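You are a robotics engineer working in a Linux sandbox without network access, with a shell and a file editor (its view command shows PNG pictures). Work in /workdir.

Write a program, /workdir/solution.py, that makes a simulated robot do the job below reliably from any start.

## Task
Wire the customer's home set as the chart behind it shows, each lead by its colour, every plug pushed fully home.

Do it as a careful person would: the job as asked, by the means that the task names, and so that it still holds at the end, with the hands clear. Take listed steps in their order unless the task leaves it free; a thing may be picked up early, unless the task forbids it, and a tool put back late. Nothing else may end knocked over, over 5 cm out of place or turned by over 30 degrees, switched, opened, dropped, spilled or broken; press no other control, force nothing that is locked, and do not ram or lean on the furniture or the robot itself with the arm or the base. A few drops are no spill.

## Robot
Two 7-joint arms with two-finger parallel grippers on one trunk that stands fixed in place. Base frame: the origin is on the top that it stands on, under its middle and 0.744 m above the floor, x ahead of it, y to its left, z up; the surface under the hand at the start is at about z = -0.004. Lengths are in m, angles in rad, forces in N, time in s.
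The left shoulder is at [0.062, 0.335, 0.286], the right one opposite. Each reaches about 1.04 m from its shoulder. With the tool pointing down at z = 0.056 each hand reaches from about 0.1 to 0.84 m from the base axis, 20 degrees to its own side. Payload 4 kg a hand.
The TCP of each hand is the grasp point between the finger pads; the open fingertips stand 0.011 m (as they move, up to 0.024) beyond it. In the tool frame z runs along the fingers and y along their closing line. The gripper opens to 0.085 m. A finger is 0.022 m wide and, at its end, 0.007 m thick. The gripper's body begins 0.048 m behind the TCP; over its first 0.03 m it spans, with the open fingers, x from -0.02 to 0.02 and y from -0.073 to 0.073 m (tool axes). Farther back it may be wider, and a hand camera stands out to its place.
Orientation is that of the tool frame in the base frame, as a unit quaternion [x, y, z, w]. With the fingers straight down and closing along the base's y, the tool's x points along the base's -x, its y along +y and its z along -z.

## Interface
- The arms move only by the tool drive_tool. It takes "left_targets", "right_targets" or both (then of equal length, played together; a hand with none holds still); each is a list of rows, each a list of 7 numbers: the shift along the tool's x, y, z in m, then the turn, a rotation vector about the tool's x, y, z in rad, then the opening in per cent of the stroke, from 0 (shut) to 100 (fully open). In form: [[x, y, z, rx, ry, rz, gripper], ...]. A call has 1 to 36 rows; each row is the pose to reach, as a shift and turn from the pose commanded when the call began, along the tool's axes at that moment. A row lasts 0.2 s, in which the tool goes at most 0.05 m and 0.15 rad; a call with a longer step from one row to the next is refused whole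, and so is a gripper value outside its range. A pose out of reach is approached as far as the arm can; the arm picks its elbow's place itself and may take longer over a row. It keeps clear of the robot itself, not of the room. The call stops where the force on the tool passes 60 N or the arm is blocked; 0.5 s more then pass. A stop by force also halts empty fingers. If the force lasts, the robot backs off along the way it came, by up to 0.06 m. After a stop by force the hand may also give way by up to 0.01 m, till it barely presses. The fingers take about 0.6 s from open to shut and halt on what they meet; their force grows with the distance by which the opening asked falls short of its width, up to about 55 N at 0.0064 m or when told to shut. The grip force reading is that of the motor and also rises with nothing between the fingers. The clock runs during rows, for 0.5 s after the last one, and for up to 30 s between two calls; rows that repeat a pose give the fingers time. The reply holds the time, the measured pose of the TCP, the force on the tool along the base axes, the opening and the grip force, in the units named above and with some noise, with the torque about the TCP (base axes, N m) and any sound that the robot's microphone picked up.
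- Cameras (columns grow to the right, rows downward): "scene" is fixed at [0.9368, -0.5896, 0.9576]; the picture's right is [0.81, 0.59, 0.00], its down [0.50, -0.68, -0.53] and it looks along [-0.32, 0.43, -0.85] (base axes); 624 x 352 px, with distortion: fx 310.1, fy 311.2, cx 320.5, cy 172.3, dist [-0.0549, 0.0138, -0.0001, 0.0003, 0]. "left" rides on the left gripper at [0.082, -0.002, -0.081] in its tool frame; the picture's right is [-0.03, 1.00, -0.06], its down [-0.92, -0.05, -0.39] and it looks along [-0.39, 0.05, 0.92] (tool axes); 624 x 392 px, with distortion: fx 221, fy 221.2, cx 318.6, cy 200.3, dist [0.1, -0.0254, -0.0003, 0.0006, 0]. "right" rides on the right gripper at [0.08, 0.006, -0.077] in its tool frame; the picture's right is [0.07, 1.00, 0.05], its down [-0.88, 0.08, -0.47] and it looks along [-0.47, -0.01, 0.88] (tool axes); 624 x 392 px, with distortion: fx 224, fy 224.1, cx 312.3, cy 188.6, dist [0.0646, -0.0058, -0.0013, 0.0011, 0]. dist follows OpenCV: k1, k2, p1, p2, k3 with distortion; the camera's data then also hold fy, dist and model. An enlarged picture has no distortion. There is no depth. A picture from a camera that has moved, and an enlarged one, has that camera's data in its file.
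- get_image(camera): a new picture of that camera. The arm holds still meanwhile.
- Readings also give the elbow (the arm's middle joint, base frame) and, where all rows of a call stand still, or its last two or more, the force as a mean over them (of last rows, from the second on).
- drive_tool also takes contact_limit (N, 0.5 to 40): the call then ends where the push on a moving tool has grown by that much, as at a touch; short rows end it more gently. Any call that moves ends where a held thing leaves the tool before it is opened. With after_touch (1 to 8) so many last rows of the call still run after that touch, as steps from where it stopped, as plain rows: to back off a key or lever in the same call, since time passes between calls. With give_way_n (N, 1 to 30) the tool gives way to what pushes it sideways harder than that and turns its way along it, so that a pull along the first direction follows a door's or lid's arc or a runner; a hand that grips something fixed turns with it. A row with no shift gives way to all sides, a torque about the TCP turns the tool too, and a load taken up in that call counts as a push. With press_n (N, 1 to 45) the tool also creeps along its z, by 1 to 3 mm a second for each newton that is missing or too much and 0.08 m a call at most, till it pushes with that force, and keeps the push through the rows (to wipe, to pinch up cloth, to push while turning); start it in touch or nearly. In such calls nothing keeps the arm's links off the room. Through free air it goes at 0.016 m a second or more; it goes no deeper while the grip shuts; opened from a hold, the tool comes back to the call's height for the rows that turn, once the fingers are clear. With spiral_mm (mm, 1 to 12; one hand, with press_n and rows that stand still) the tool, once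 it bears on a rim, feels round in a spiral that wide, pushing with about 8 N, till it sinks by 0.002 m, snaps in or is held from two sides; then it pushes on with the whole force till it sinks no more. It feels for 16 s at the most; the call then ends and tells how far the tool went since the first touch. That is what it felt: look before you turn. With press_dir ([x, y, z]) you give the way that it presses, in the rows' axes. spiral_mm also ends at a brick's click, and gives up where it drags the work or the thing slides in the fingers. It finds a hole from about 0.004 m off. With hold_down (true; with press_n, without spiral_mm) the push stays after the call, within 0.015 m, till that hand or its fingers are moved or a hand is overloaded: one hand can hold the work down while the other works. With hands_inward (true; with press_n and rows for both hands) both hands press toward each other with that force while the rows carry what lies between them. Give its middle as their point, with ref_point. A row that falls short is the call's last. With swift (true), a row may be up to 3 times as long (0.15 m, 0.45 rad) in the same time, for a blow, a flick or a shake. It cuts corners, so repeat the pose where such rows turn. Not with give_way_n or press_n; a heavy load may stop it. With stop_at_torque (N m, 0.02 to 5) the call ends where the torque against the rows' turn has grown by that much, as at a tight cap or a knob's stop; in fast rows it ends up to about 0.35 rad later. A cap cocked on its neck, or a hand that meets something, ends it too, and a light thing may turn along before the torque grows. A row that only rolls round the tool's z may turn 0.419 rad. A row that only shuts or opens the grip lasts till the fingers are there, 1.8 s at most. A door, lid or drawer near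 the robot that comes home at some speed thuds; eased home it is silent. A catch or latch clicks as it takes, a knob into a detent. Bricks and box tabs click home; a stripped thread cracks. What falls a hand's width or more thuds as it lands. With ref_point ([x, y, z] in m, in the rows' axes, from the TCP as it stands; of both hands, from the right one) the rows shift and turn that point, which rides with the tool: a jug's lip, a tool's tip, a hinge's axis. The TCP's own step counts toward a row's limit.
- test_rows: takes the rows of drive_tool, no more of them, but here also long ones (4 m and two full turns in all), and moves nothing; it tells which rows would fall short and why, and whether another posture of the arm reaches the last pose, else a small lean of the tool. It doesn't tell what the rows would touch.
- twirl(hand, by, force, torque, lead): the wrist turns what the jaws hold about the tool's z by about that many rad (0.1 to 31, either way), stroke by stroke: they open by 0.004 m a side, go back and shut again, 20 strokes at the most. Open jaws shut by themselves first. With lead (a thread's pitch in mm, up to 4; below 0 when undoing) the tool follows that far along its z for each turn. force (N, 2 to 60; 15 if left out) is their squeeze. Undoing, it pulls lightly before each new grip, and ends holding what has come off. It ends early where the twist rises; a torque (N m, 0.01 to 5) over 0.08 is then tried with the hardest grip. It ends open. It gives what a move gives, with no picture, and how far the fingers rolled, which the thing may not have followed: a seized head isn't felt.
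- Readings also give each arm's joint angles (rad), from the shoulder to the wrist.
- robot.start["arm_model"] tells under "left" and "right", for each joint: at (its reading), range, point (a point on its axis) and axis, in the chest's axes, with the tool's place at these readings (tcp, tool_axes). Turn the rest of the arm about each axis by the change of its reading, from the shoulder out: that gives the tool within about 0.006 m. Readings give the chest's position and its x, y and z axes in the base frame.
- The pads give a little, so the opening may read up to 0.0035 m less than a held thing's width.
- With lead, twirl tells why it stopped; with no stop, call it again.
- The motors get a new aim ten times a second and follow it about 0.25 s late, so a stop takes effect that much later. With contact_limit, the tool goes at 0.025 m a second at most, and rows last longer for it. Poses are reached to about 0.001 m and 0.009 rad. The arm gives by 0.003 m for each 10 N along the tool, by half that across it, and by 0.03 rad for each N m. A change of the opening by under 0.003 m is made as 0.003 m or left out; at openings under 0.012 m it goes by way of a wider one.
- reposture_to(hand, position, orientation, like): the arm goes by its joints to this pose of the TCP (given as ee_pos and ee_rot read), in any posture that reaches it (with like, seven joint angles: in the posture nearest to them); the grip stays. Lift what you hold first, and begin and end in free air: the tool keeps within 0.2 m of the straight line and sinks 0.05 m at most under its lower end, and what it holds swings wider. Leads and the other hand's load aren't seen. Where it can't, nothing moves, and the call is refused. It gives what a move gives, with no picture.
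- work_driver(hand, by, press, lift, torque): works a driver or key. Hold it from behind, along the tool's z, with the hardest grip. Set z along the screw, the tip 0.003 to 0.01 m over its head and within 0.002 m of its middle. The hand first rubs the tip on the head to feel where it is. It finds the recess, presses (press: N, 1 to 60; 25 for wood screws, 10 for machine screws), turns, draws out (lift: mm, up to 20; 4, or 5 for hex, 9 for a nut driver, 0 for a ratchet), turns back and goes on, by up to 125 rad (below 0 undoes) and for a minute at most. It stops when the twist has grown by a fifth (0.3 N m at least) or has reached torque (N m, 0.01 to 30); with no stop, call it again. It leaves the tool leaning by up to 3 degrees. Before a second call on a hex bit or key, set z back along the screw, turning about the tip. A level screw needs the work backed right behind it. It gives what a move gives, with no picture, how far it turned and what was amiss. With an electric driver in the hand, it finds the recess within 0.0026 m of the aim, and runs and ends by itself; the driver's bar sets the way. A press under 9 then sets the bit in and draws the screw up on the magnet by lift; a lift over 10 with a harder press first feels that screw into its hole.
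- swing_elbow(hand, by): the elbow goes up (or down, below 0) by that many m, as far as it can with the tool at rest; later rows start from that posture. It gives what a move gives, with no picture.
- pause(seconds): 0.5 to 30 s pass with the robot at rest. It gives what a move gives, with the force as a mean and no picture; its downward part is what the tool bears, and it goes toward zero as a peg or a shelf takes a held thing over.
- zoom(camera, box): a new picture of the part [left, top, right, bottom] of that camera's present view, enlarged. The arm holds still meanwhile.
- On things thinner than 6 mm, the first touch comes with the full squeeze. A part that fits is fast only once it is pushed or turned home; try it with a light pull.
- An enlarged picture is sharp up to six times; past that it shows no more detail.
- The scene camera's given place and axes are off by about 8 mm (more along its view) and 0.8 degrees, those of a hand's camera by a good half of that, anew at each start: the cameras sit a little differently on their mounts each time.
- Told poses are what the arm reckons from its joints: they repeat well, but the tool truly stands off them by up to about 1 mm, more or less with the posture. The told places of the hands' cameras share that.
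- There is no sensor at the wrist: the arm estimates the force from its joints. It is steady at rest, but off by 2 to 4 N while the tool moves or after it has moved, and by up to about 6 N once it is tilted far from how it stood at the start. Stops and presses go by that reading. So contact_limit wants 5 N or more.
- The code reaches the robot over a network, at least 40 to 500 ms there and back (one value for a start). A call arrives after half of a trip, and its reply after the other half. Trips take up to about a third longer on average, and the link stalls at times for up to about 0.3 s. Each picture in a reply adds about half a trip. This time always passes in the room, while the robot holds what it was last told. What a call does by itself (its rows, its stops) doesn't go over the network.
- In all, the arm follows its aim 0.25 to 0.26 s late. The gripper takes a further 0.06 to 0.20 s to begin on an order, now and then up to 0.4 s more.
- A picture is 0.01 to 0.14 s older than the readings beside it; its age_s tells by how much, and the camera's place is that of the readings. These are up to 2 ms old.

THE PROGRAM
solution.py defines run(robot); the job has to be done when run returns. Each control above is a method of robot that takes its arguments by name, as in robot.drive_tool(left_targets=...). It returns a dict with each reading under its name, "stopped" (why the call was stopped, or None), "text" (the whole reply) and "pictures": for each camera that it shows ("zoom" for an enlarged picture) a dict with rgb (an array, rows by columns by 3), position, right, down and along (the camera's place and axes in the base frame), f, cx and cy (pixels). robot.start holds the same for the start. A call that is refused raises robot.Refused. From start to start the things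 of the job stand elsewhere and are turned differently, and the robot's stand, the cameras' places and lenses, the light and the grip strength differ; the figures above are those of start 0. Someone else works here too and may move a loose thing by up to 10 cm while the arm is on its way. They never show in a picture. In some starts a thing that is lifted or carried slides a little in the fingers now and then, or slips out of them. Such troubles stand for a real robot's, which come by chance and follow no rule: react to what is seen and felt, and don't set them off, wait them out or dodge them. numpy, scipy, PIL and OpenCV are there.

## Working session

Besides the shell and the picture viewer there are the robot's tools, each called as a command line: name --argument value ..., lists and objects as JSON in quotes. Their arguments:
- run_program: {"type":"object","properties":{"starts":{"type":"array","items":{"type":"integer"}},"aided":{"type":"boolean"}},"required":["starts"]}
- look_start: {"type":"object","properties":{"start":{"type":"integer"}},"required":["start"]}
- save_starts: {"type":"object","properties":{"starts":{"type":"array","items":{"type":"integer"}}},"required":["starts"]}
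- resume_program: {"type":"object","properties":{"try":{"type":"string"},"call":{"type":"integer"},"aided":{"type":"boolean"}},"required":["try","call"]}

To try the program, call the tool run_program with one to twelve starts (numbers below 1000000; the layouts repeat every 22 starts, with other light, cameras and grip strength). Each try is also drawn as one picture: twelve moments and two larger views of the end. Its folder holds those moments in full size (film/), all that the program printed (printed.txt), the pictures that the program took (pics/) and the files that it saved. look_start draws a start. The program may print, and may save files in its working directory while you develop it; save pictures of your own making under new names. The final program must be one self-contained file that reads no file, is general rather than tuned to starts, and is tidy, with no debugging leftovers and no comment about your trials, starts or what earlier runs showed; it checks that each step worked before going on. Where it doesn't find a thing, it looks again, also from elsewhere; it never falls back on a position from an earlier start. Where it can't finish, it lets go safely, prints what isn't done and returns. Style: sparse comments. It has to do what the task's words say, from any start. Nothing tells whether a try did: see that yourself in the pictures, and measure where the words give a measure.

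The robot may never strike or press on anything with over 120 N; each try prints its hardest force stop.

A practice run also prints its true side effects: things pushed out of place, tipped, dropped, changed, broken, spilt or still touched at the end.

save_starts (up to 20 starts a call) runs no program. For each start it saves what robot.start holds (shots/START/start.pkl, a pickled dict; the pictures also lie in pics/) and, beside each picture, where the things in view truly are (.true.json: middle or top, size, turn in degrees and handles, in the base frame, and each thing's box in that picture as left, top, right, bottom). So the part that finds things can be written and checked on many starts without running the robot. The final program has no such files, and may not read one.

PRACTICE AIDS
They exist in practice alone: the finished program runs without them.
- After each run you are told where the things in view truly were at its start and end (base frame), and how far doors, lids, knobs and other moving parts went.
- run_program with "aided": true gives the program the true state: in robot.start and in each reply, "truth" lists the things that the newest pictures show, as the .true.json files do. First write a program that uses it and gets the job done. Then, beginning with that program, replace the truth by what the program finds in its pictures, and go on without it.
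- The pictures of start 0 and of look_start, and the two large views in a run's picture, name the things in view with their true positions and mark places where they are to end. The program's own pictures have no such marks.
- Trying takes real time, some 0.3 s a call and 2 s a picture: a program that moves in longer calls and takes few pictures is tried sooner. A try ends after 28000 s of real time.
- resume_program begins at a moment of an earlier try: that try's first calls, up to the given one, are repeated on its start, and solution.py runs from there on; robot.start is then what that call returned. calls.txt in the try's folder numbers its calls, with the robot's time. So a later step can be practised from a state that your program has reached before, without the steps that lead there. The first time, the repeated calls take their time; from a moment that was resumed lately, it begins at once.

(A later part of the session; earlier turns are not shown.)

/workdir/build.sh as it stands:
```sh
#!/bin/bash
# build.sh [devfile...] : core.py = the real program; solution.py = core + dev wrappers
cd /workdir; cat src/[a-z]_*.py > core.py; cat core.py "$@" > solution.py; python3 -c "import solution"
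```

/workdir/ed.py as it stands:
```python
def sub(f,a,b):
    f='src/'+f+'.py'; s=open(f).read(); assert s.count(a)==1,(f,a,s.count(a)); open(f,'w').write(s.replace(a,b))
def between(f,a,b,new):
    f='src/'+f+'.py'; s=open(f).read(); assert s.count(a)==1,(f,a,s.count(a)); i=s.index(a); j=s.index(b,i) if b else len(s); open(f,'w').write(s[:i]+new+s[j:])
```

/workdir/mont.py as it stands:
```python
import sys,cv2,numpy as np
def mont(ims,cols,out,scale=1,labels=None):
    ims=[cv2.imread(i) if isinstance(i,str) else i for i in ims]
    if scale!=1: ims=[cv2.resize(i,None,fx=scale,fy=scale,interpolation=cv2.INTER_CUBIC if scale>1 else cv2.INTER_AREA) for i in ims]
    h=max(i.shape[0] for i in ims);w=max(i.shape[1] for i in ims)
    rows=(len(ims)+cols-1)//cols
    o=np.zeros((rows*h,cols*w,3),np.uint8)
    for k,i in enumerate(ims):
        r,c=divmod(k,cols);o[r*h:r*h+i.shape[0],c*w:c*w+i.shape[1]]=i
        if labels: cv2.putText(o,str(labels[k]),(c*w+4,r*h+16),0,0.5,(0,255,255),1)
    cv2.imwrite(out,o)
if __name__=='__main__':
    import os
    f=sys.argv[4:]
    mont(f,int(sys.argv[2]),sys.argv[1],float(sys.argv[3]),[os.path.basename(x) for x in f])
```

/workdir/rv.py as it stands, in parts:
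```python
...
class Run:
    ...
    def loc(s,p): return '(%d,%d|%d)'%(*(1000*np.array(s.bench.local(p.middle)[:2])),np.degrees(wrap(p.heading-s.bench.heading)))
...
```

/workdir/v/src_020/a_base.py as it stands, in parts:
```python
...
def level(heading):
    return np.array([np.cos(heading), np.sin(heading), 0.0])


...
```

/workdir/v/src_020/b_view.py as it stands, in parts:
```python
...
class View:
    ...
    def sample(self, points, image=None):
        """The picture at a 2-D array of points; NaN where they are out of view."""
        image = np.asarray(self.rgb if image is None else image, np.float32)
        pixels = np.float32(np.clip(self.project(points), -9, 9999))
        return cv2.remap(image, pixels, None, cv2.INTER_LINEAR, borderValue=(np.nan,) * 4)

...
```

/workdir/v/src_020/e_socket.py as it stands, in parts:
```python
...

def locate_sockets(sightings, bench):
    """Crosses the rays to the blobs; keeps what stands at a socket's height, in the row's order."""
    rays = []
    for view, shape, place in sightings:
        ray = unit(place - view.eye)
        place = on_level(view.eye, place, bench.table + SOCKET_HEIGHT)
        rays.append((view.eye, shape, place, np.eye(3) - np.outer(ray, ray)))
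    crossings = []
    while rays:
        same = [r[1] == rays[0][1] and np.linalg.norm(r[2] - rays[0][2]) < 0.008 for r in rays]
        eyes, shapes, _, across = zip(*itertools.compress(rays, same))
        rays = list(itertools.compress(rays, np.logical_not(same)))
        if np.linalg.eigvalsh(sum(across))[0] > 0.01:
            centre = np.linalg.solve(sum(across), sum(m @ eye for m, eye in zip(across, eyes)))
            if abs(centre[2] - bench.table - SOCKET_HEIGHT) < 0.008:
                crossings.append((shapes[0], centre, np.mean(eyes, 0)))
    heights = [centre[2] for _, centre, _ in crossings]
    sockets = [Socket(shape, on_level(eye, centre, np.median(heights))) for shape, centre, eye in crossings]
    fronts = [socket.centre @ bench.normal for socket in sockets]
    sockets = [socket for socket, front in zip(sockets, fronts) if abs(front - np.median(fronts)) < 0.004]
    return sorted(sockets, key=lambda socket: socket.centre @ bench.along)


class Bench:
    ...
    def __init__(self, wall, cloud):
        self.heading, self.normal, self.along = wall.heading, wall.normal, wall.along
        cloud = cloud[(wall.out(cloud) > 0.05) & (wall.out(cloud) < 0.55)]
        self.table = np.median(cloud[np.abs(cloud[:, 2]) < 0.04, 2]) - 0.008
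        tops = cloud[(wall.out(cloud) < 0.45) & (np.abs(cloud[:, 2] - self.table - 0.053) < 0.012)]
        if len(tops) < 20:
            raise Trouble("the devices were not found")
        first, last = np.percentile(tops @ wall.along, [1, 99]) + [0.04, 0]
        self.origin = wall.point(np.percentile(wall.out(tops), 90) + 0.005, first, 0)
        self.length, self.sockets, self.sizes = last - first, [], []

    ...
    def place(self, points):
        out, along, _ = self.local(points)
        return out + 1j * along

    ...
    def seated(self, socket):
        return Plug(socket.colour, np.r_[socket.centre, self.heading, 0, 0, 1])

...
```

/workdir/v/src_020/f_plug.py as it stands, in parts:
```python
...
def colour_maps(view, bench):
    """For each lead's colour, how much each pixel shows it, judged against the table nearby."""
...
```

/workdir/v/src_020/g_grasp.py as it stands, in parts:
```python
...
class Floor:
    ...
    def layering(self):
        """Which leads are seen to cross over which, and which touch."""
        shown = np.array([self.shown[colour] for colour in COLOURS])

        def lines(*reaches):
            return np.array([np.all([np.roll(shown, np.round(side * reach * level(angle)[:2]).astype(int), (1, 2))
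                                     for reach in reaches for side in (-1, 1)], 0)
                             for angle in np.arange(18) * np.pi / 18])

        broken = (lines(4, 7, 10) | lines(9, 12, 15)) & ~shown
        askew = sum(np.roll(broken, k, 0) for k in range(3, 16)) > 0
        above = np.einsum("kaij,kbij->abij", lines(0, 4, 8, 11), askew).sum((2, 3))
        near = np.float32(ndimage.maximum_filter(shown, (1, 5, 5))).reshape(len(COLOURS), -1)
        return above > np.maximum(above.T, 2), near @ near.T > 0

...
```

View /workdir/v/a.png

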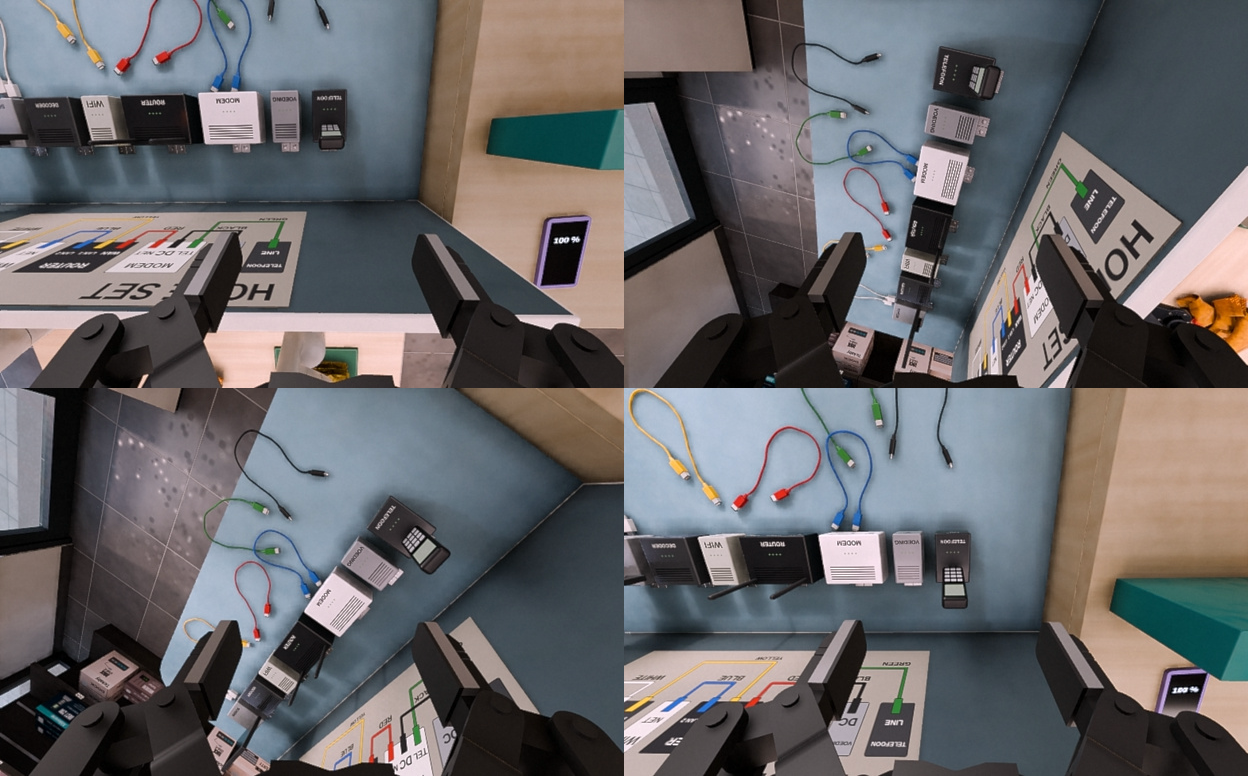

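```bash
cd /workdir && python - <<'EOF'
from ed import *
sub('e_socket','''        first, last = np.percentile''','''        tops = tops[np.abs(tops @ wall.along - np.percentile(tops @ wall.along, [8, 92]).mean()) < 0.5]
        first, last = np.percentile''')
between('g_grasp','        def lines(*reaches):','        near = np.float32(ndimage.max','''        def lines(angle, *reaches):
            shifts = np.round(np.outer([*reaches, *np.negative(reaches)], level(angle)[:2])).astype(int)
            return functools.reduce(np.logical_and, (np.roll(shown, shift, (1, 2)) for shift in shifts))[:, taken]

        taken, angles = shown.any(0), np.arange(18) * np.pi / 18
        whole = np.array([lines(angle, 0, 4, 8, 11) for angle in angles])
        broken = np.array([lines(angle, 4, 7, 10) | lines(angle, 9, 12, 15) for angle in angles]) & ~shown[:, taken]
        askew = np.any([np.roll(broken, k, 0) for k in range(3, 16)], 0)
        above = np.einsum("kai,kbi->abi", whole, askew).sum(2)
''')
EOF
./build.sh devlog.py; python t41.py; python rv.py -t 020 | cut -c1-190
```

```text
rss 143
calib 141 rss 339
wall 9 rss 339
chart 53 rss 339
survey 241 rss 476
layering 122 rss 476
choose 202 rss 476
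locate 147 rss 476
grasp 134 rss 476
rest 162 rss 476
cable 126 rss 476
== 020_start44 L0 cpu [359] t [2994.2] gre2:22 blu8:22 bla3:22 whi10:36 bla1:36 gre0:22 whi11:28 red4:22 red5:22 blu7:16 yel6:22 ND yellow  10. 
10 n455 miss1 l white(28,787|-12) s0.0>11 i0.0 z7 st4(49,730|-6) c3.8 t0.08 HAUL35(85,776) h0.05[-3.2,-3.0] w2.8
15 n634 l yellow(50,599|-10) s0.5>6 !! it is not where it seemed to be
16 n650 miss1 l yellow(155,705|-138) s0.0>9!680 i0.0 z7 st3(88,687|-26) c4.8 t0.55 HAUL30(164,705) h0.04[-9.2,-1.2] w3.1
19 n760 l yellow(77,591|-137) s0.4>9!580 i0.4 z12 st14(156,601|-97) c1.6 t0.21 SNAG h0.46[0.1,0.2] w12.3 !! the left arm cannot get there over the partition
20 n791 r yellow(77,589|-104) s0.4>9!580 i0.4 z8 st3(72,542|-56) c1.6 t0.35 ROLL-1.6 h0.45[-0.1,0.0] w2.8
21 n823 l yellow(76,559|-96) s0.5>9!580 i0.7 z9 st12(157,601|-84) c1.8 t0.15 SNAG ROLL-1.3 w12.0 !! the left arm cannot get there over the partition
22 n855 r yellow(74,560|-89) s0.5>9!580 i0.6 z9 st12(157,520|-96) c1.4 t0.35 ROLL-1.3 w12.0
23 n894 miss1 r yellow(115,435|101) s0.0>9!580 i0.0 z7 st4 c2.9 t0.45 HAUL38(105,494) h0.02[0.1,0.8] touch5.7 !! the fingers met something
26 n1016 r yellow(162,531|-143) s0.4>9!580 i0.4 z7 st3 c2.5 t0.27 HAUL140(121,454) h0.23[4.2,-0.3] w0.3 !! the fingers closed to 0.0003 m
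27 n1045 l yellow(54,528|-52) s0.5>9 i0.7 z19 st4(52,586|-3) c1.9 t0.15 SNAG ROLL-1.4 w2.8 !! the left arm was stopped: stopped in row 3 (left hand): the 
28 n1074 miss1 r yellow(147,457|103) s0.0>9!580 i0.0 z7 HAUL52(128,459) !! the fingers cannot get at it
29 n1098 l yellow(110,555|-85) s0.4>9!580 i0.5 z10 st14(65,571|-43) c1.6 t0.26 ROLL-0.7 h0.47[-0.0,-0.1] w14.0
30 n1126 miss1 l yellow(111,504|-28) s0.0>9!580 i0.0 z7 st4(85,571|-2) c1.6 t0.26 HAUL195(55,549) h0.02[0.4,2.4] w2.5
31 n1159 miss1 l yellow(111,505|-35) s0.0>9!580 i0.0 z7 st4(78,555|-3) c2.0 t0.21 HAUL195(54,553) h0.01[-4.7,2.1] w5.9
32 n1194 miss1 l yellow(108,506|-38) s0.0>9!580 i0.0 z7 st4(86,579|-15) c2.4 t0.47 HAUL195(36,553) h0.01[-7.8,-0.0] w2.5
33 n1228 miss1 l yellow(110,506|-45) s0.0>9!580 i0.0 z7 st4(72,573|-3) c3.1 t0.56 HAUL195(55,559) h0.01[-7.5,-0.8] w2.5
34 n1265 miss1 l yellow(111,506|-49) s0.0>9!580 i0.0 z7 st4 c2.2 t0.35 HAUL195(33,553) h0.02[2.4,0.2] w0.3 !! the fingers closed to 0.0003 m
36 n1322 miss1 l yellow(111,507|-54) s0.0>9!580 i0.0 z7 st4(92,578|-5) c1.3 t0.20 HAUL195(42,557) h0.01[-1.8,-1.1] w2.8
37 n1357 miss1 l yellow(109,509|-48) s0.0>9!580 i0.0 z7 st4(106,577|-4) c1.6 t0.15 HAUL195(47,570) h0.00[-4.2,0.7] w2.0
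38 n1391 miss1 l yellow(16,572|-61) s0.0>9!580 i0.0 z7 HAUL31(50,531) !! the fingers cannot get at it
   n 50 {(9, 'the left arm cannot get there over the partition'): 4, (9, 'the fingers cannot get at it'): 13}
== 020_start46 L2 cpu [9] t [90.0]  The set is not wired: the right arm was stopped: stopped in row 10 (right hand): the force on the tool passed its limit at 61 N (the readings are from aft
   n 0 {}
== 020_start48 L4 cpu [301] t [2155.1] whi10:22 whi11:22 gre2:22 gre0:22 yel9:16 blu7:22 bla3:36 bla1:22 red4:22 yel6:22 blu8:22 red5:28 
25 n923 FINAL min0.63 gap-0.9,0.4
   n 26 {}
== 020_start50 L6 cpu [283] t [1883.7] bla3:22 bla1:22 whi11:28 whi10:46 red4:22 blu7:16 red5:22 yel9:22 yel6:22 gre2:22 gre0:22 
2 n155 r blue(38,297|-1) s0.8>8 i0.9 z6 SQ c0.0 t0.08 w13.7 P 8.1/7 5.3/11 1.5/14 -0.4/24* -0.4/27* seat0.5[-0.6,0.1]
10 n413 l yellow(123,544|39) s0.8>9!600 i0.9 z7 st3 c6.1 t0.55 HAUL342(190,614) w0.0 !! the fingers closed to 0.0000 m
24 n878 FINAL min0.55 gap-0.7,0.1
   n 25 {}
== 020_start51 L7 cpu [517] t [2812.4] yel9:22 gre2:22 whi10:22 red4:22 yel6:22 blu7:16 blu8:22 red5:16 bla3:28 bla1:28 gre0:22 whi11:22 
2 n158 r black(205,50|-71) s0.6>3!60 i0.5 z5 st4(159,51|-166) c3.9 t0.21 HAUL360(111,-21) h0.49[-0.3,1.1] w2.4
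3 n191 r black(208,64|-101) s0.7>3!120 i0.6 z6 st3(172,51|-128) c4.1 t0.35 HAUL165(159,-109) w2.4
5 n253 r black(185,49|-138) s0.8>3!220 i0.8 z5 st4(152,13|-128) c4.4 t0.21 HAUL133(99,-75) w2.8
39 n1315 FINAL min0.63 gap-0.8,-0.1
   n 40 {}
== 020_start53 L9 cpu [484] t [3169.7] yel9:22 whi10:22 whi11:22 gre0:22 red4:22 blu7:28 red5:22 yel6:22 blu8:22 bla3:36 gre2:28 bla1:22 
42 n1395 FINAL min0.60 gap-0.9,-0.5
   n 43 {}
== 020_start54 L10 cpu [519] t [3675.7] whi10:22 whi11:28 gre0:16 bla3:28 gre2:28 bla1:22 red4:22 yel9:22 ND red  6. ND yellow  7. ND blue  8. ND blue  9. 
47 n1479 r red(25,348|-23) s0.9>5!320 i1.0 z9 st14(67,313|-1) c1.9 t0.16 ROLL0.5 w15.2
   n 50 {}
== 020_start55 L11 cpu [362] t [2648.4] gre2:22 whi10:22 yel9:22 bla3:36 bla1:22 gre0:28 red4:36 red5:22 whi11:36 blu8:16 yel6:22 blu7:16 blu8:22 
8 n344 r blue(71,362|27) s0.8>7!320 i0.8 z6 st14(63,327|13) c1.9 t0.08 SNAG w14.4 !! the right arm was stopped: stopped in row 6 (right hand): th
25 n901 r blue(33,524|-16) s0.9>7!440 i0.8 z8 st4(66,438|-16) c3.1 t0.35 SNAG w2.0 !! the right arm was stopped: stopped in row 2 (right hand): th
29 n1029 FINAL min0.06 gap-1.0,1.4
36 n1250 FINAL min0.72 gap-0.8,-0.3
   n 37 {}
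== 020_start56 L12 cpu [337] t [2210.2] blu8:22 whi11:28 bla3:36 yel9:22 whi10:28 bla1:22 gre2:22 gre0:28 red4:22 red5:22 blu7:16 yel6:16 
26 n938 FINAL min0.75 gap-0.9,-0.0
   n 27 {}
== 020_start59 L15 cpu [419] t [3089.9] whi11:28 blu8:22 bla3:22 bla1:22 gre0:22 gre2:22 whi10:28 red4:22 red5:22 blu7:22 yel6:22 yel9:22 
0 n89 r red(174,480|-74) s0.9>5!460 i0.9 z6 st3(149,460|-100) c4.7 t0.55 HAUL222(187,290) w2.7
39 n1360 FINAL min0.60 gap-0.7,-0.1
   n 40 {}
== 020_start64 L20 cpu [54] t [349.5]  
   n 3 {}
== 020_start65 L21 cpu [370] t [2439.8] red4:28 red5:22 blu7:22 yel9:16 yel6:16 blu8:16 whi10:28 whi11:22 gre2:22 bla3:22 gre0:22 bla1:36 
0 n93 r green(211,116|77) s0.9>0!120 i0.9 z7 st3(149,158|137) c4.1 t0.35 HAUL334(144,252) w2.3
1 n126 r green(207,117|100) s0.9>0!100 i0.9 z6 st4(169,157|119) c4.1 t0.35 HAUL225(173,315) w2.3
34 n1191 FINAL min0.65 gap-0.8,-0.1
   n 35 {}
```

```bash
cd /workdir && cat > pv.py <<'EOF'
# plans per attempt
from rv import *
for x in sys.argv[1:]:
    n,k,*r=x.split(':'); R=Run(n+'_start'+k); b=R.bench; lo,hi=map(int,r[0].split('-')) if r else (0,99)
    for i,a in enumerate(R.att):
        if 'attempt' in a and lo<=i<=hi:
            r=a['attempt']; P=r['plan']; g=a.get('grasp',{}).get('grasp')
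            print(i,r['arm'][0],r['plug'].colour[:3]+R.loc(r['plug']),'SQ' if g and g.square else R.loc(a['goal']['goal']) if 'goal' in a else '','|',len(P),' '.join('%d%s'%(n,'' if pl else '>%d'%round(g.imag*100)) for n,g,pl in P[:14]))
EOF
python pv.py 020:54
```

```text
0 r bla(170,52|-1) (65,82|0) | 23 1>0 3>8 8>44 7>38 4>34 0>12 2 3 0>4 1 4 5 6>50 9
1 r blu(41,353|34) (63,433|3) | 24 8>44 7>38 3>12 1>6 0 4>34 5>48 4 5 6>50 9 6>52 10 8>48
2 l yel(53,636|-29) (62,598|-29) | 27 9>60 7>36 3>12 1>6 0 10 3>14 2>10 11>72 11 3 2 9>68 1
3 l whi(73,742|42) SQ | 26 10 7>36 3>12 1>6 0 3>14 2>10 11>74 3 2 11 9>68 1 6>60
4 l whi(31,744|-10) SQ | 24 11 3>12 1>6 0 3>14 2>10 3 2 8>36 4>40 5>46 1 6>50 9
5 r gre(71,182|26) (68,260|3) | 23 2>26 0 3 2 1>10 8>36 4>40 5>46 6>50 9 8>54 1 4>36 5>42
6 r gre(100,166|-4) (49,18|-5) | 22 0 3 2 1>10 8>36 4>40 5>46 6>50 9 8>54 4>36 5>42 7>46 4
7 l blu(62,433|8) (64,365|0) | 22 8>36 7>30 3 2 0>10 1>6 4>40 5>46 6>50 9 8>54 0 1 4>34
8 r blu(119,311|47) (65,319|4) | 18 7>32 0 3 2 1>10 8>44 4>38 5>48 4 6>52 7>38 9 5 8>48
9 l red(75,490|0) (60,432|0) | 13 4>44 0 3 2 1>10 4 8>46 7 5 6 9 8 1
10 l red(61,436|-1) (79,405|-1) | 13 4>44 0 3 2 1>10 4 8>46 7 1 5 6 9 8
11 r gre(49,18|0) SQ | 12 0 3 2 1>10 4 8>46 7 5 6 9 1 8
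12 r bla(65,82|9) SQ | 11 3 2 1>10 4 8>46 7 5 6 9 8 1
13 r gre(56,263|-49) SQ | 10 2 1>10 4 8>46 7 5 6 9 8 1
14 r bla(114,-2|73) (72,-34|8) | 9 1>10 4 8>46 7 5 6 9 8 1
15 r bla(71,-30|32) SQ | 8 1 4 8>46 7 5 6 9 8
16 r red(78,407|11) SQ | 7 4 8>46 7 5 6 9 8
17 r blu(61,366|12) (64,409|1) | 10 8>42 7>36 5>32 6>52 8>48 7 5 9 6 8
18 r blu(64,319|12) (64,361|6) | 9 7>36 5>32 6>52 8>48 7 5 9 6 8
19 l red(67,527|-45) (69,315|-4) | 8 5>32 6>52 8>48 7 5 9 6 8
20 l yel(98,537|-66) (64,575|-6) | 8 9>58 6>52 9 8>48 7 5 6 8
21 r red(36,330|37) (64,301|3) | 7 5>32 9 8>46 7 5 6 8
22 l yel(71,548|-51) (60,585|-4) | 7 9 8>46 7 5>34 5 6 8
23 r red(32,316|45) (77,313|4) | 8 5>32 6>52 9 8>48 7 5 6 8
24 l yel(68,557|-46) (46,593|-4) | 7 9 6>52 8>48 7 5 6 8
25 l yel(44,571|-42) SQ | 8 9 6>52 8>48 7 5>34 5 6 8
26 l yel(23,508|-38) (67,519|-3) | 7 6>52 8>48 7 5>38 5 6 8
27 l yel(74,547|-43) (68,513|-3) | 7 6>52 5>32 8>48 7 5 6 8
28 l yel(53,523|-27) (94,515|-10) | 7 6>52 8>48 5>32 7 5 6 8
29 l yel(58,521|-32) (94,526|-2) | 7 6>52 8>48 5>32 7 5 6 8
30 l yel(74,543|-25) (49,514|-1) | 7 6>52 5>32 8>48 7 6 5 8
31 l yel(42,517|-6) (79,505|-4) | 7 6>50 5>32 8>46 7 5 6 8
32 l red(19,454|-37) (56,315|-22) | 8 5>32 6>46 8 6>42 7>46 5 6 7
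33 l yel(25,479|1) (61,517|0) | 6 6>52 8>48 7 5 6 8
34 l yel(47,518|-33) (83,525|-26) | 6 6>52 8>48 7 6 5 8
35 r red(23,340|-21) (65,314|-10) | 7 5>32 6>52 8>48 7 6 5 8
36 r red(39,311|14) (79,316|11) | 6 5>32 8>46 7 6 5 8
37 l yel(28,504|-24) (67,510|-1) | 6 6>52 8>48 7 6 5 8
38 l yel(39,510|-26) (71,530|-2) | 6 6>52 8>48 7 5 6 8
39 l yel(26,506|-17) (66,524|-1) | 7 6>52 8>48 7 5>34 6 5 8
40 l yel(47,524|-35) (79,514|-2) | 7 6>52 8>48 7 5>34 6 5 8
41 r red(22,353|-31) (57,320|-12) | 8 5>32 6>46 8 6>42 7>46 6 5 7
42 r red(34,318|-9) (79,326|0) | 5 5 8>46 7 6 8
43 r red(43,321|0) (78,317|7) | 7 5 6>46 8 6>42 7>46 6 7
44 l yel(26,504|-5) (75,520|-12) | 6 6>52 8>48 7 6 5 8
45 l yel(45,519|-29) (60,455|-11) | 7 6>46 8 6>42 7>46 5 6 7
46 l yel(27,434|26) (58,514|2) | 6 6>52 8>48 7 5 6 8
47 r red(25,348|-23) (67,313|-1) | 8 5>32 6>46 8 6>42 7>46 5 6 7
48 r red(31,310|11) (64,315|4) | 5 5 8>46 7 6 8
49 r red(46,310|16) (96,316|7) | 7 5 6>46 8 6>42 7>46 6 7
```

```bash
cd /workdir && python ov.py 020:54:0,6,12,18,26,34,42,49
```

```text
(no output)
```

View /workdir/v/a.png

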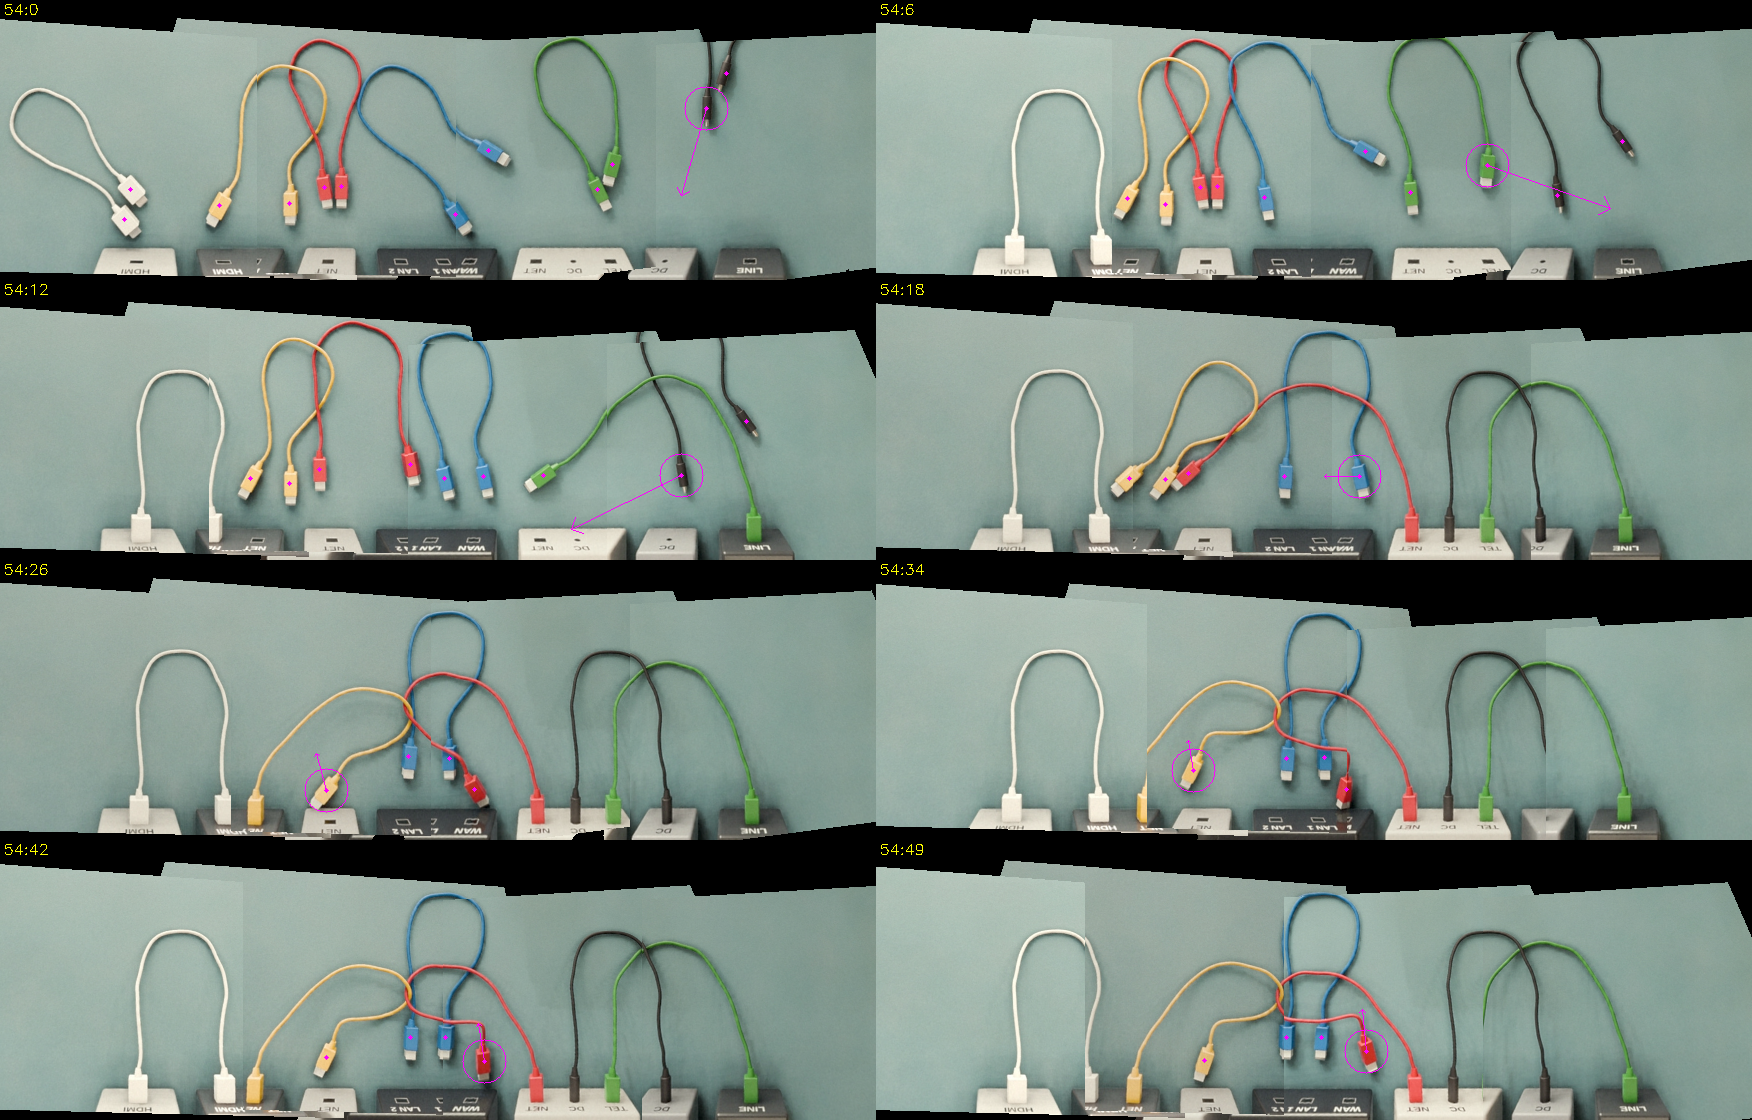

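```bash
cd /workdir && python pv.py 020:53 020:59 | cut -c1-75
```

```text
0 r red(107,388|-25) (64,345|-2) | 19 4>34 5>40 0 8 6>54 9 10 11 3>14 7>44 
1 r bla(151,13|16) (64,44|1) | 23 1>4 5>40 9 6>44 10 11 3>12 1>6 0 3>16 2>1
2 l yel(44,606|34) SQ | 21 9 5>40 6>44 10 11 0>0 3>16 2>12 0 4>20 8>36 5>32
3 l yel(130,521|75) (72,538|5) | 23 6>52 5>44 10 11 3>12 2>22 1>6 0 3>18 1 
4 l whi(118,718|10) SQ | 23 10 5>44 11 3>12 6>52 1>6 2>22 0 3>18 1 2>14 4>2
5 l whi(97,798|-52) (49,739|-5) | 21 11 5>44 3>12 1>6 0 3>16 2>12 4>22 6>48
6 r gre(94,176|16) (65,-5|1) | 19 0>0 5>40 3>16 11 2>12 4>20 6>44 0 8>36 5>
7 r red(65,346|-3) (64,233|0) | 17 4>24 8>40 7>34 5>30 4 11 6>44 8 6 3>14 2
8 r blu(117,310|-11) (64,399|-1) | 16 8>40 7>34 5>30 4 11 6>44 8 6 3>14 2>1
9 r bla(115,104|-12) (64,133|-6) | 15 3>14 7>34 5>30 2>10 11 6>44 4 0 3 8 6
10 l whi(47,741|-23) SQ | 16 11 7>34 5>30 6>44 4 8 6 7 5 2>22 3>18 2>12 0 3
11 r blu(80,269|-13) (64,336|-6) | 15 7>34 4 2>22 5>30 6>44 8 6 7 3>18 2>12
12 r yel(65,532|48) (64,501|4) | 17 6>52 5>44 8>48 5>38 7 5 6 8 4>26 2>22 3
13 l red(142,468|-61) (56,447|-8) | 16 5>44 4 2>22 3>18 1 2>14 0 3 2 6>52 8
14 r bla(64,43|-2) (62,84|0) | 16 1>8 4 0 2>22 3>18 2>14 3 7>34 5>30 6>44 8
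15 r gre(62,-7|31) SQ | 15 0 4 2>22 3>18 7>34 5>30 2>14 3 6>44 8 6 7 2 1
16 r red(65,241|38) SQ | 14 4 2>22 3>18 7>34 5>30 6>44 8 6 7 2>14 5 3 2 1
17 r gre(56,189|-22) (80,218|-2) | 14 2>22 6>52 3>18 7>34 5>30 2>14 3 2 1 8
18 r gre(64,203|-33) (95,219|-3) | 14 2>22 3>18 6>52 7>34 5>30 8>48 7 2>14 
19 r gre(74,207|-38) (64,174|-3) | 14 2>22 6>52 3>18 7>34 5>30 8>48 7 2>14 
20 l yel(58,500|30) (64,532|2) | 14 6>52 2>22 3>18 2>14 3 7>34 5>30 8>48 7 
21 r blu(62,335|-17) (94,341|-7) | 13 7>34 5>30 8>48 7 5 2>22 3>18 2>14 6 8
22 r gre(64,174|-17) (65,215|-9) | 12 2>22 3>18 5>30 8>48 7 2>14 5 6 8 3 2 
23 r gre(64,214|-32) (58,179|-3) | 10 2>30 3 2 5>30 8>48 7 6 5 1 8
24 r gre(57,178|-18) (68,220|-1) | 12 2>22 3>18 2>14 5>30 8>48 3 2 7 5 6 8 
25 r gre(48,202|-29) (83,220|-3) | 12 2>22 3>18 2>14 3 5>30 8>48 7 6 5 8 2 
26 r gre(65,205|-35) (94,221|-3) | 12 2>22 3>18 2>14 3 2 1 5>30 8>48 7 6 5 
27 r gre(77,208|-37) (60,174|-3) | 12 2>22 5>30 8>48 7 5 3>18 2>14 3 6 8 2 
28 r gre(59,174|-18) (70,216|-19) | 12 2>22 3>18 2>14 5>30 8>48 3 7 5 6 8 2
29 r red(52,438|-33) (49,306|-3) | 11 5>30 3>18 8>48 7 6 5 2>14 3 8 2 1
30 r blu(66,398|-10) (64,475|-1) | 10 8>48 7 6 8 3>18 5 2>14 3 2 1
31 r blu(79,345|11) SQ | 9 7 3>18 2>14 5 3 2 6 8 1
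32 r red(48,306|-2) SQ | 8 5 6 3>18 2>14 3 8 2 1
33 l yel(55,530|17) SQ | 7 6 3>18 2>14 3 2 8 1
34 l blu(59,476|-1) SQ | 6 8 3>18 2>14 3 2 1
35 r bla(64,131|-11) (64,173|-1) | 5 3>18 2>14 3 2 1
36 r bla(60,85|-8) (94,74|-8) | 5 1>8 2>12 3 2 1
37 r gre(75,210|-38) (93,122|-19) | 4 2>12 3 2 1
38 r bla(65,170|-25) SQ | 3 3 2 1
39 r bla(91,62|32) (64,82|3) | 3 1>8 2 1
40 r gre(58,126|-20) SQ | 2 2 1
41 r bla(61,80|30) SQ | 1 1
0 r red(174,480|-74) (149,460|-100) | 24 5>46 11>74 10>64 6>52 9>58 4>34 5>
1 l whi(159,724|-38) (57,744|-3) | 26 11>74 5>46 10>64 10 11 6>52 9>58 0>2 
2 r red(160,464|-102) (69,464|-12) | 26 5>46 10>66 11 6>50 9>58 10 9 8>36 7
3 r yel(112,618|11) (35,625|1) | 22 9>62 4>34 10>66 5>40 8 11 6>54 9 0>2 7>
4 r gre(87,176|-28) (65,14|-14) | 21 0>2 4>34 5>40 8 6>54 9 10>64 7>44 3 2>
5 r red(46,423|-67) (62,335|-6) | 18 4>34 2>16 5>40 2 8 6>54 7>44 3 4 5 9 1
6 l whi(33,711|-23) (61,674|-2) | 17 10>68 2>16 5>40 2 8 11 6>54 7>44 4 9 1
7 l whi(58,743|-19) SQ | 17 11 2>16 2 5>40 8 6>54 7>44 3 1 4 9>60 5 9 10
8 r yel(59,623|13) (64,626|1) | 16 9>62 2>16 2 5>40 8 6>54 7>44 3 9 4 1 5 1
9 r gre(141,213|-49) (79,153|-4) | 16 2>16 2 5>40 8 6>54 9>60 9 10 7>44 3 1
10 r yel(63,624|10) (34,613|0) | 15 9>62 5>40 8 6>54 7>44 3 1 4 0 9 10 5 6 
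11 r red(73,464|-33) (65,394|-3) | 15 5>40 8 6>54 7>44 9 3 4 1 10>64 0 5 10
12 r blu(54,288|-11) (48,464|-1) | 14 8 6>54 7>44 4 5 9 10>64 3 10 1 6 0 2 
13 r blu(47,463|-27) SQ | 14 8 6>54 7>44 3 1 0 9 4 10>64 5 2 10 6 7
14 r bla(53,63|24) SQ | 13 3 6>54 9 7>44 4 10>64 10 5 6 7 1 0 2
15 r bla(39,-23|41) SQ | 12 1 6>54 7>44 4 9 5 10>64 0 10 6 2 7
16 r gre(65,18|19) SQ | 11 0 6>54 9 7>44 4 10>64 5 10 6 7 2
17 r gre(75,152|-34) SQ | 10 2 6>54 7>44 4 9 10>64 10 5 6 7
18 r yel(98,574|14) (64,545|6) | 9 6>54 9 7>44 4 5 10>64 10 6 7
19 r blu(44,253|53) (61,444|5) | 9 7>44 4 5 9>60 10>64 10 6 9 7
20 r yel(34,610|15) (61,592|7) | 8 9>60 10>64 10 4 5 6 9 7
21 l whi(32,666|-4) SQ | 6 10 4 5 6 9 7
22 r red(62,335|-7) SQ | 5 4 5 6 9 7
23 r red(61,393|-23) SQ | 4 5 6 9 7
24 r blu(61,444|6) SQ | 3 7 6 9
25 r yel(65,546|20) SQ | 2 6 9
26 l yel(45,645|-36) (53,681|-34) | 2 9>58 9
27 l yel(79,682|-64) (48,584|-5) | 2 9>58 9
28 l yel(52,579|-36) (65,582|-2) | 2 9>58 9
29 l yel(65,580|-40) (67,585|-3) | 2 9>58 9
30 l yel(67,575|-42) (34,590|-4) | 2 9>58 9
31 l yel(35,574|-37) (61,588|-3) | 2 9>58 9
32 l yel(52,581|-35) (83,597|-1) | 2 9>58 9
33 l yel(81,594|-45) (38,585|-4) | 2 9>58 9
34 l yel(41,583|-29) (76,597|-4) | 2 9>58 9
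35 l yel(66,591|-27) (60,589|-2) | 2 9>56 9
36 l yel(62,589|-24) (38,590|-2) | 2 9>56 9
37 r yel(55,582|-20) (70,549|-10) | 2 9>58 9
38 r yel(70,548|-11) SQ | 1 9
```

```bash
cd /workdir && python pv.py 020:44:10-30 | cut -c1-90;  python ov.py 020:44:0,10,14,16,19,23,31,45
```

```text
10 l whi(28,787|-12) (49,730|-6) | 7 11 4 5 6 9>58 9 7
11 l whi(24,753|-14) SQ | 7 11 4 5 6 9>58 9 7
12 r red(64,346|3) SQ | 6 4 5 6 9>58 9 7
13 r red(60,391|-16) SQ | 5 5 6 9>58 9 7
14 r blu(59,442|13) SQ | 4 7 6 9>58 9
15 l yel(50,599|-10)  | 3 6 9>58 9
16 l yel(155,705|-138) (88,687|-26) | 4 9>68 6>46 9 6
17 l yel(74,546|30) SQ | 3 6 9>58 9
18 r yel(151,435|128) (73,561|127) | 2 9>58 9
19 l yel(77,591|-137) (156,601|-97) | 2 9>58 9
20 r yel(77,589|-104) (72,542|-56) | 2 9>58 9
21 l yel(76,559|-96) (157,601|-84) | 2 9>58 9
22 r yel(74,560|-89) (157,520|-96) | 2 9>58 9
23 r yel(115,435|101)  | 2 9>58 9
24 l yel(169,522|-148) (159,586|-113) | 2 9>58 9
25 l yel(168,527|-151) (143,557|-119) | 2 9>58 9
26 r yel(162,531|-143)  | 2 9>58 9
27 l yel(54,528|-52) (52,586|-3) | 1 9
28 r yel(147,457|103)  | 2 9>58 9
29 l yel(110,555|-85) (65,571|-43) | 2 9>58 9
30 l yel(111,504|-28) (85,571|-2) | 2 9>58 9
```

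View /workdir/v/a.png

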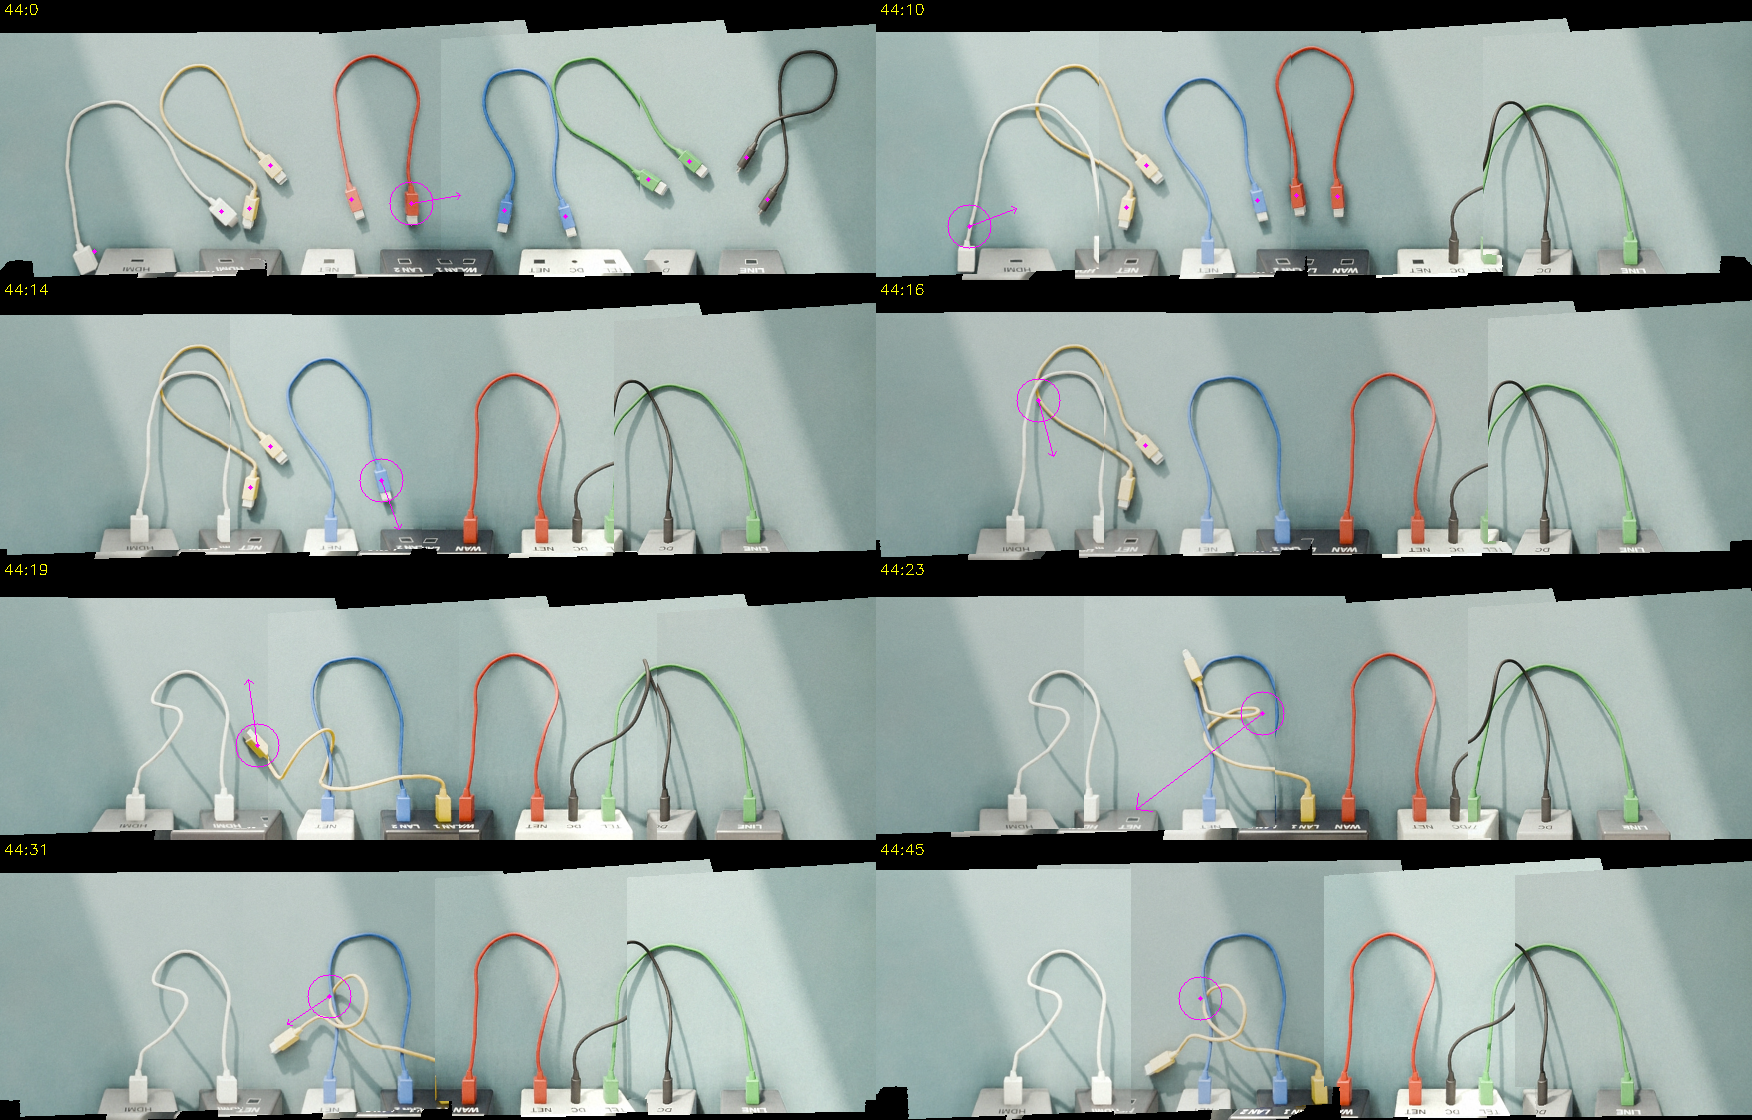

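```bash
cd /workdir && cat > t42.py <<'EOF'
from rv import *
R=Run('020_start44'); b=R.bench; ims=[]
for v in [R.att[15]['views'][0],R.att[15]['views'][2],R.att[16]['over'][0],R.att[31]['over'][1]]:
    m=colour_maps(v,b); ims+=[v.rgb[...,::-1].copy(),np.uint8(255*np.nan_to_num(np.dstack([m['white'],m['glare']*.5,m['yellow']])))]
    p=R.att[15]['attempt']['plug']; q=b.seated(b.sockets[10])
    print(v.arm,[v.sample(np.array([[x]]))[0,0].round() for x in(p.place([.013,0,.006]),q.place([.013,0,.006]),p.place([0.03,-.03,-.006]))])
print(R.att[15]['fitted']['plug'].score)
mont(ims,2,'v/a.png')
EOF
python t42.py
```

```text
left [array([239., 227., 198.], dtype=float32), array([240., 243., 234.], dtype=float32), array([181., 197., 190.], dtype=float32)]
left [array([202., 191., 164.], dtype=float32), array([nan, nan, nan], dtype=float32), array([150., 164., 160.], dtype=float32)]
left [array([212., 203., 176.], dtype=float32), array([210., 212., 203.], dtype=float32), array([157., 174., 169.], dtype=float32)]
left [array([164., 182., 175.], dtype=float32), array([227., 230., 221.], dtype=float32), array([238., 233., 209.], dtype=float32)]
0.395161003357772
```

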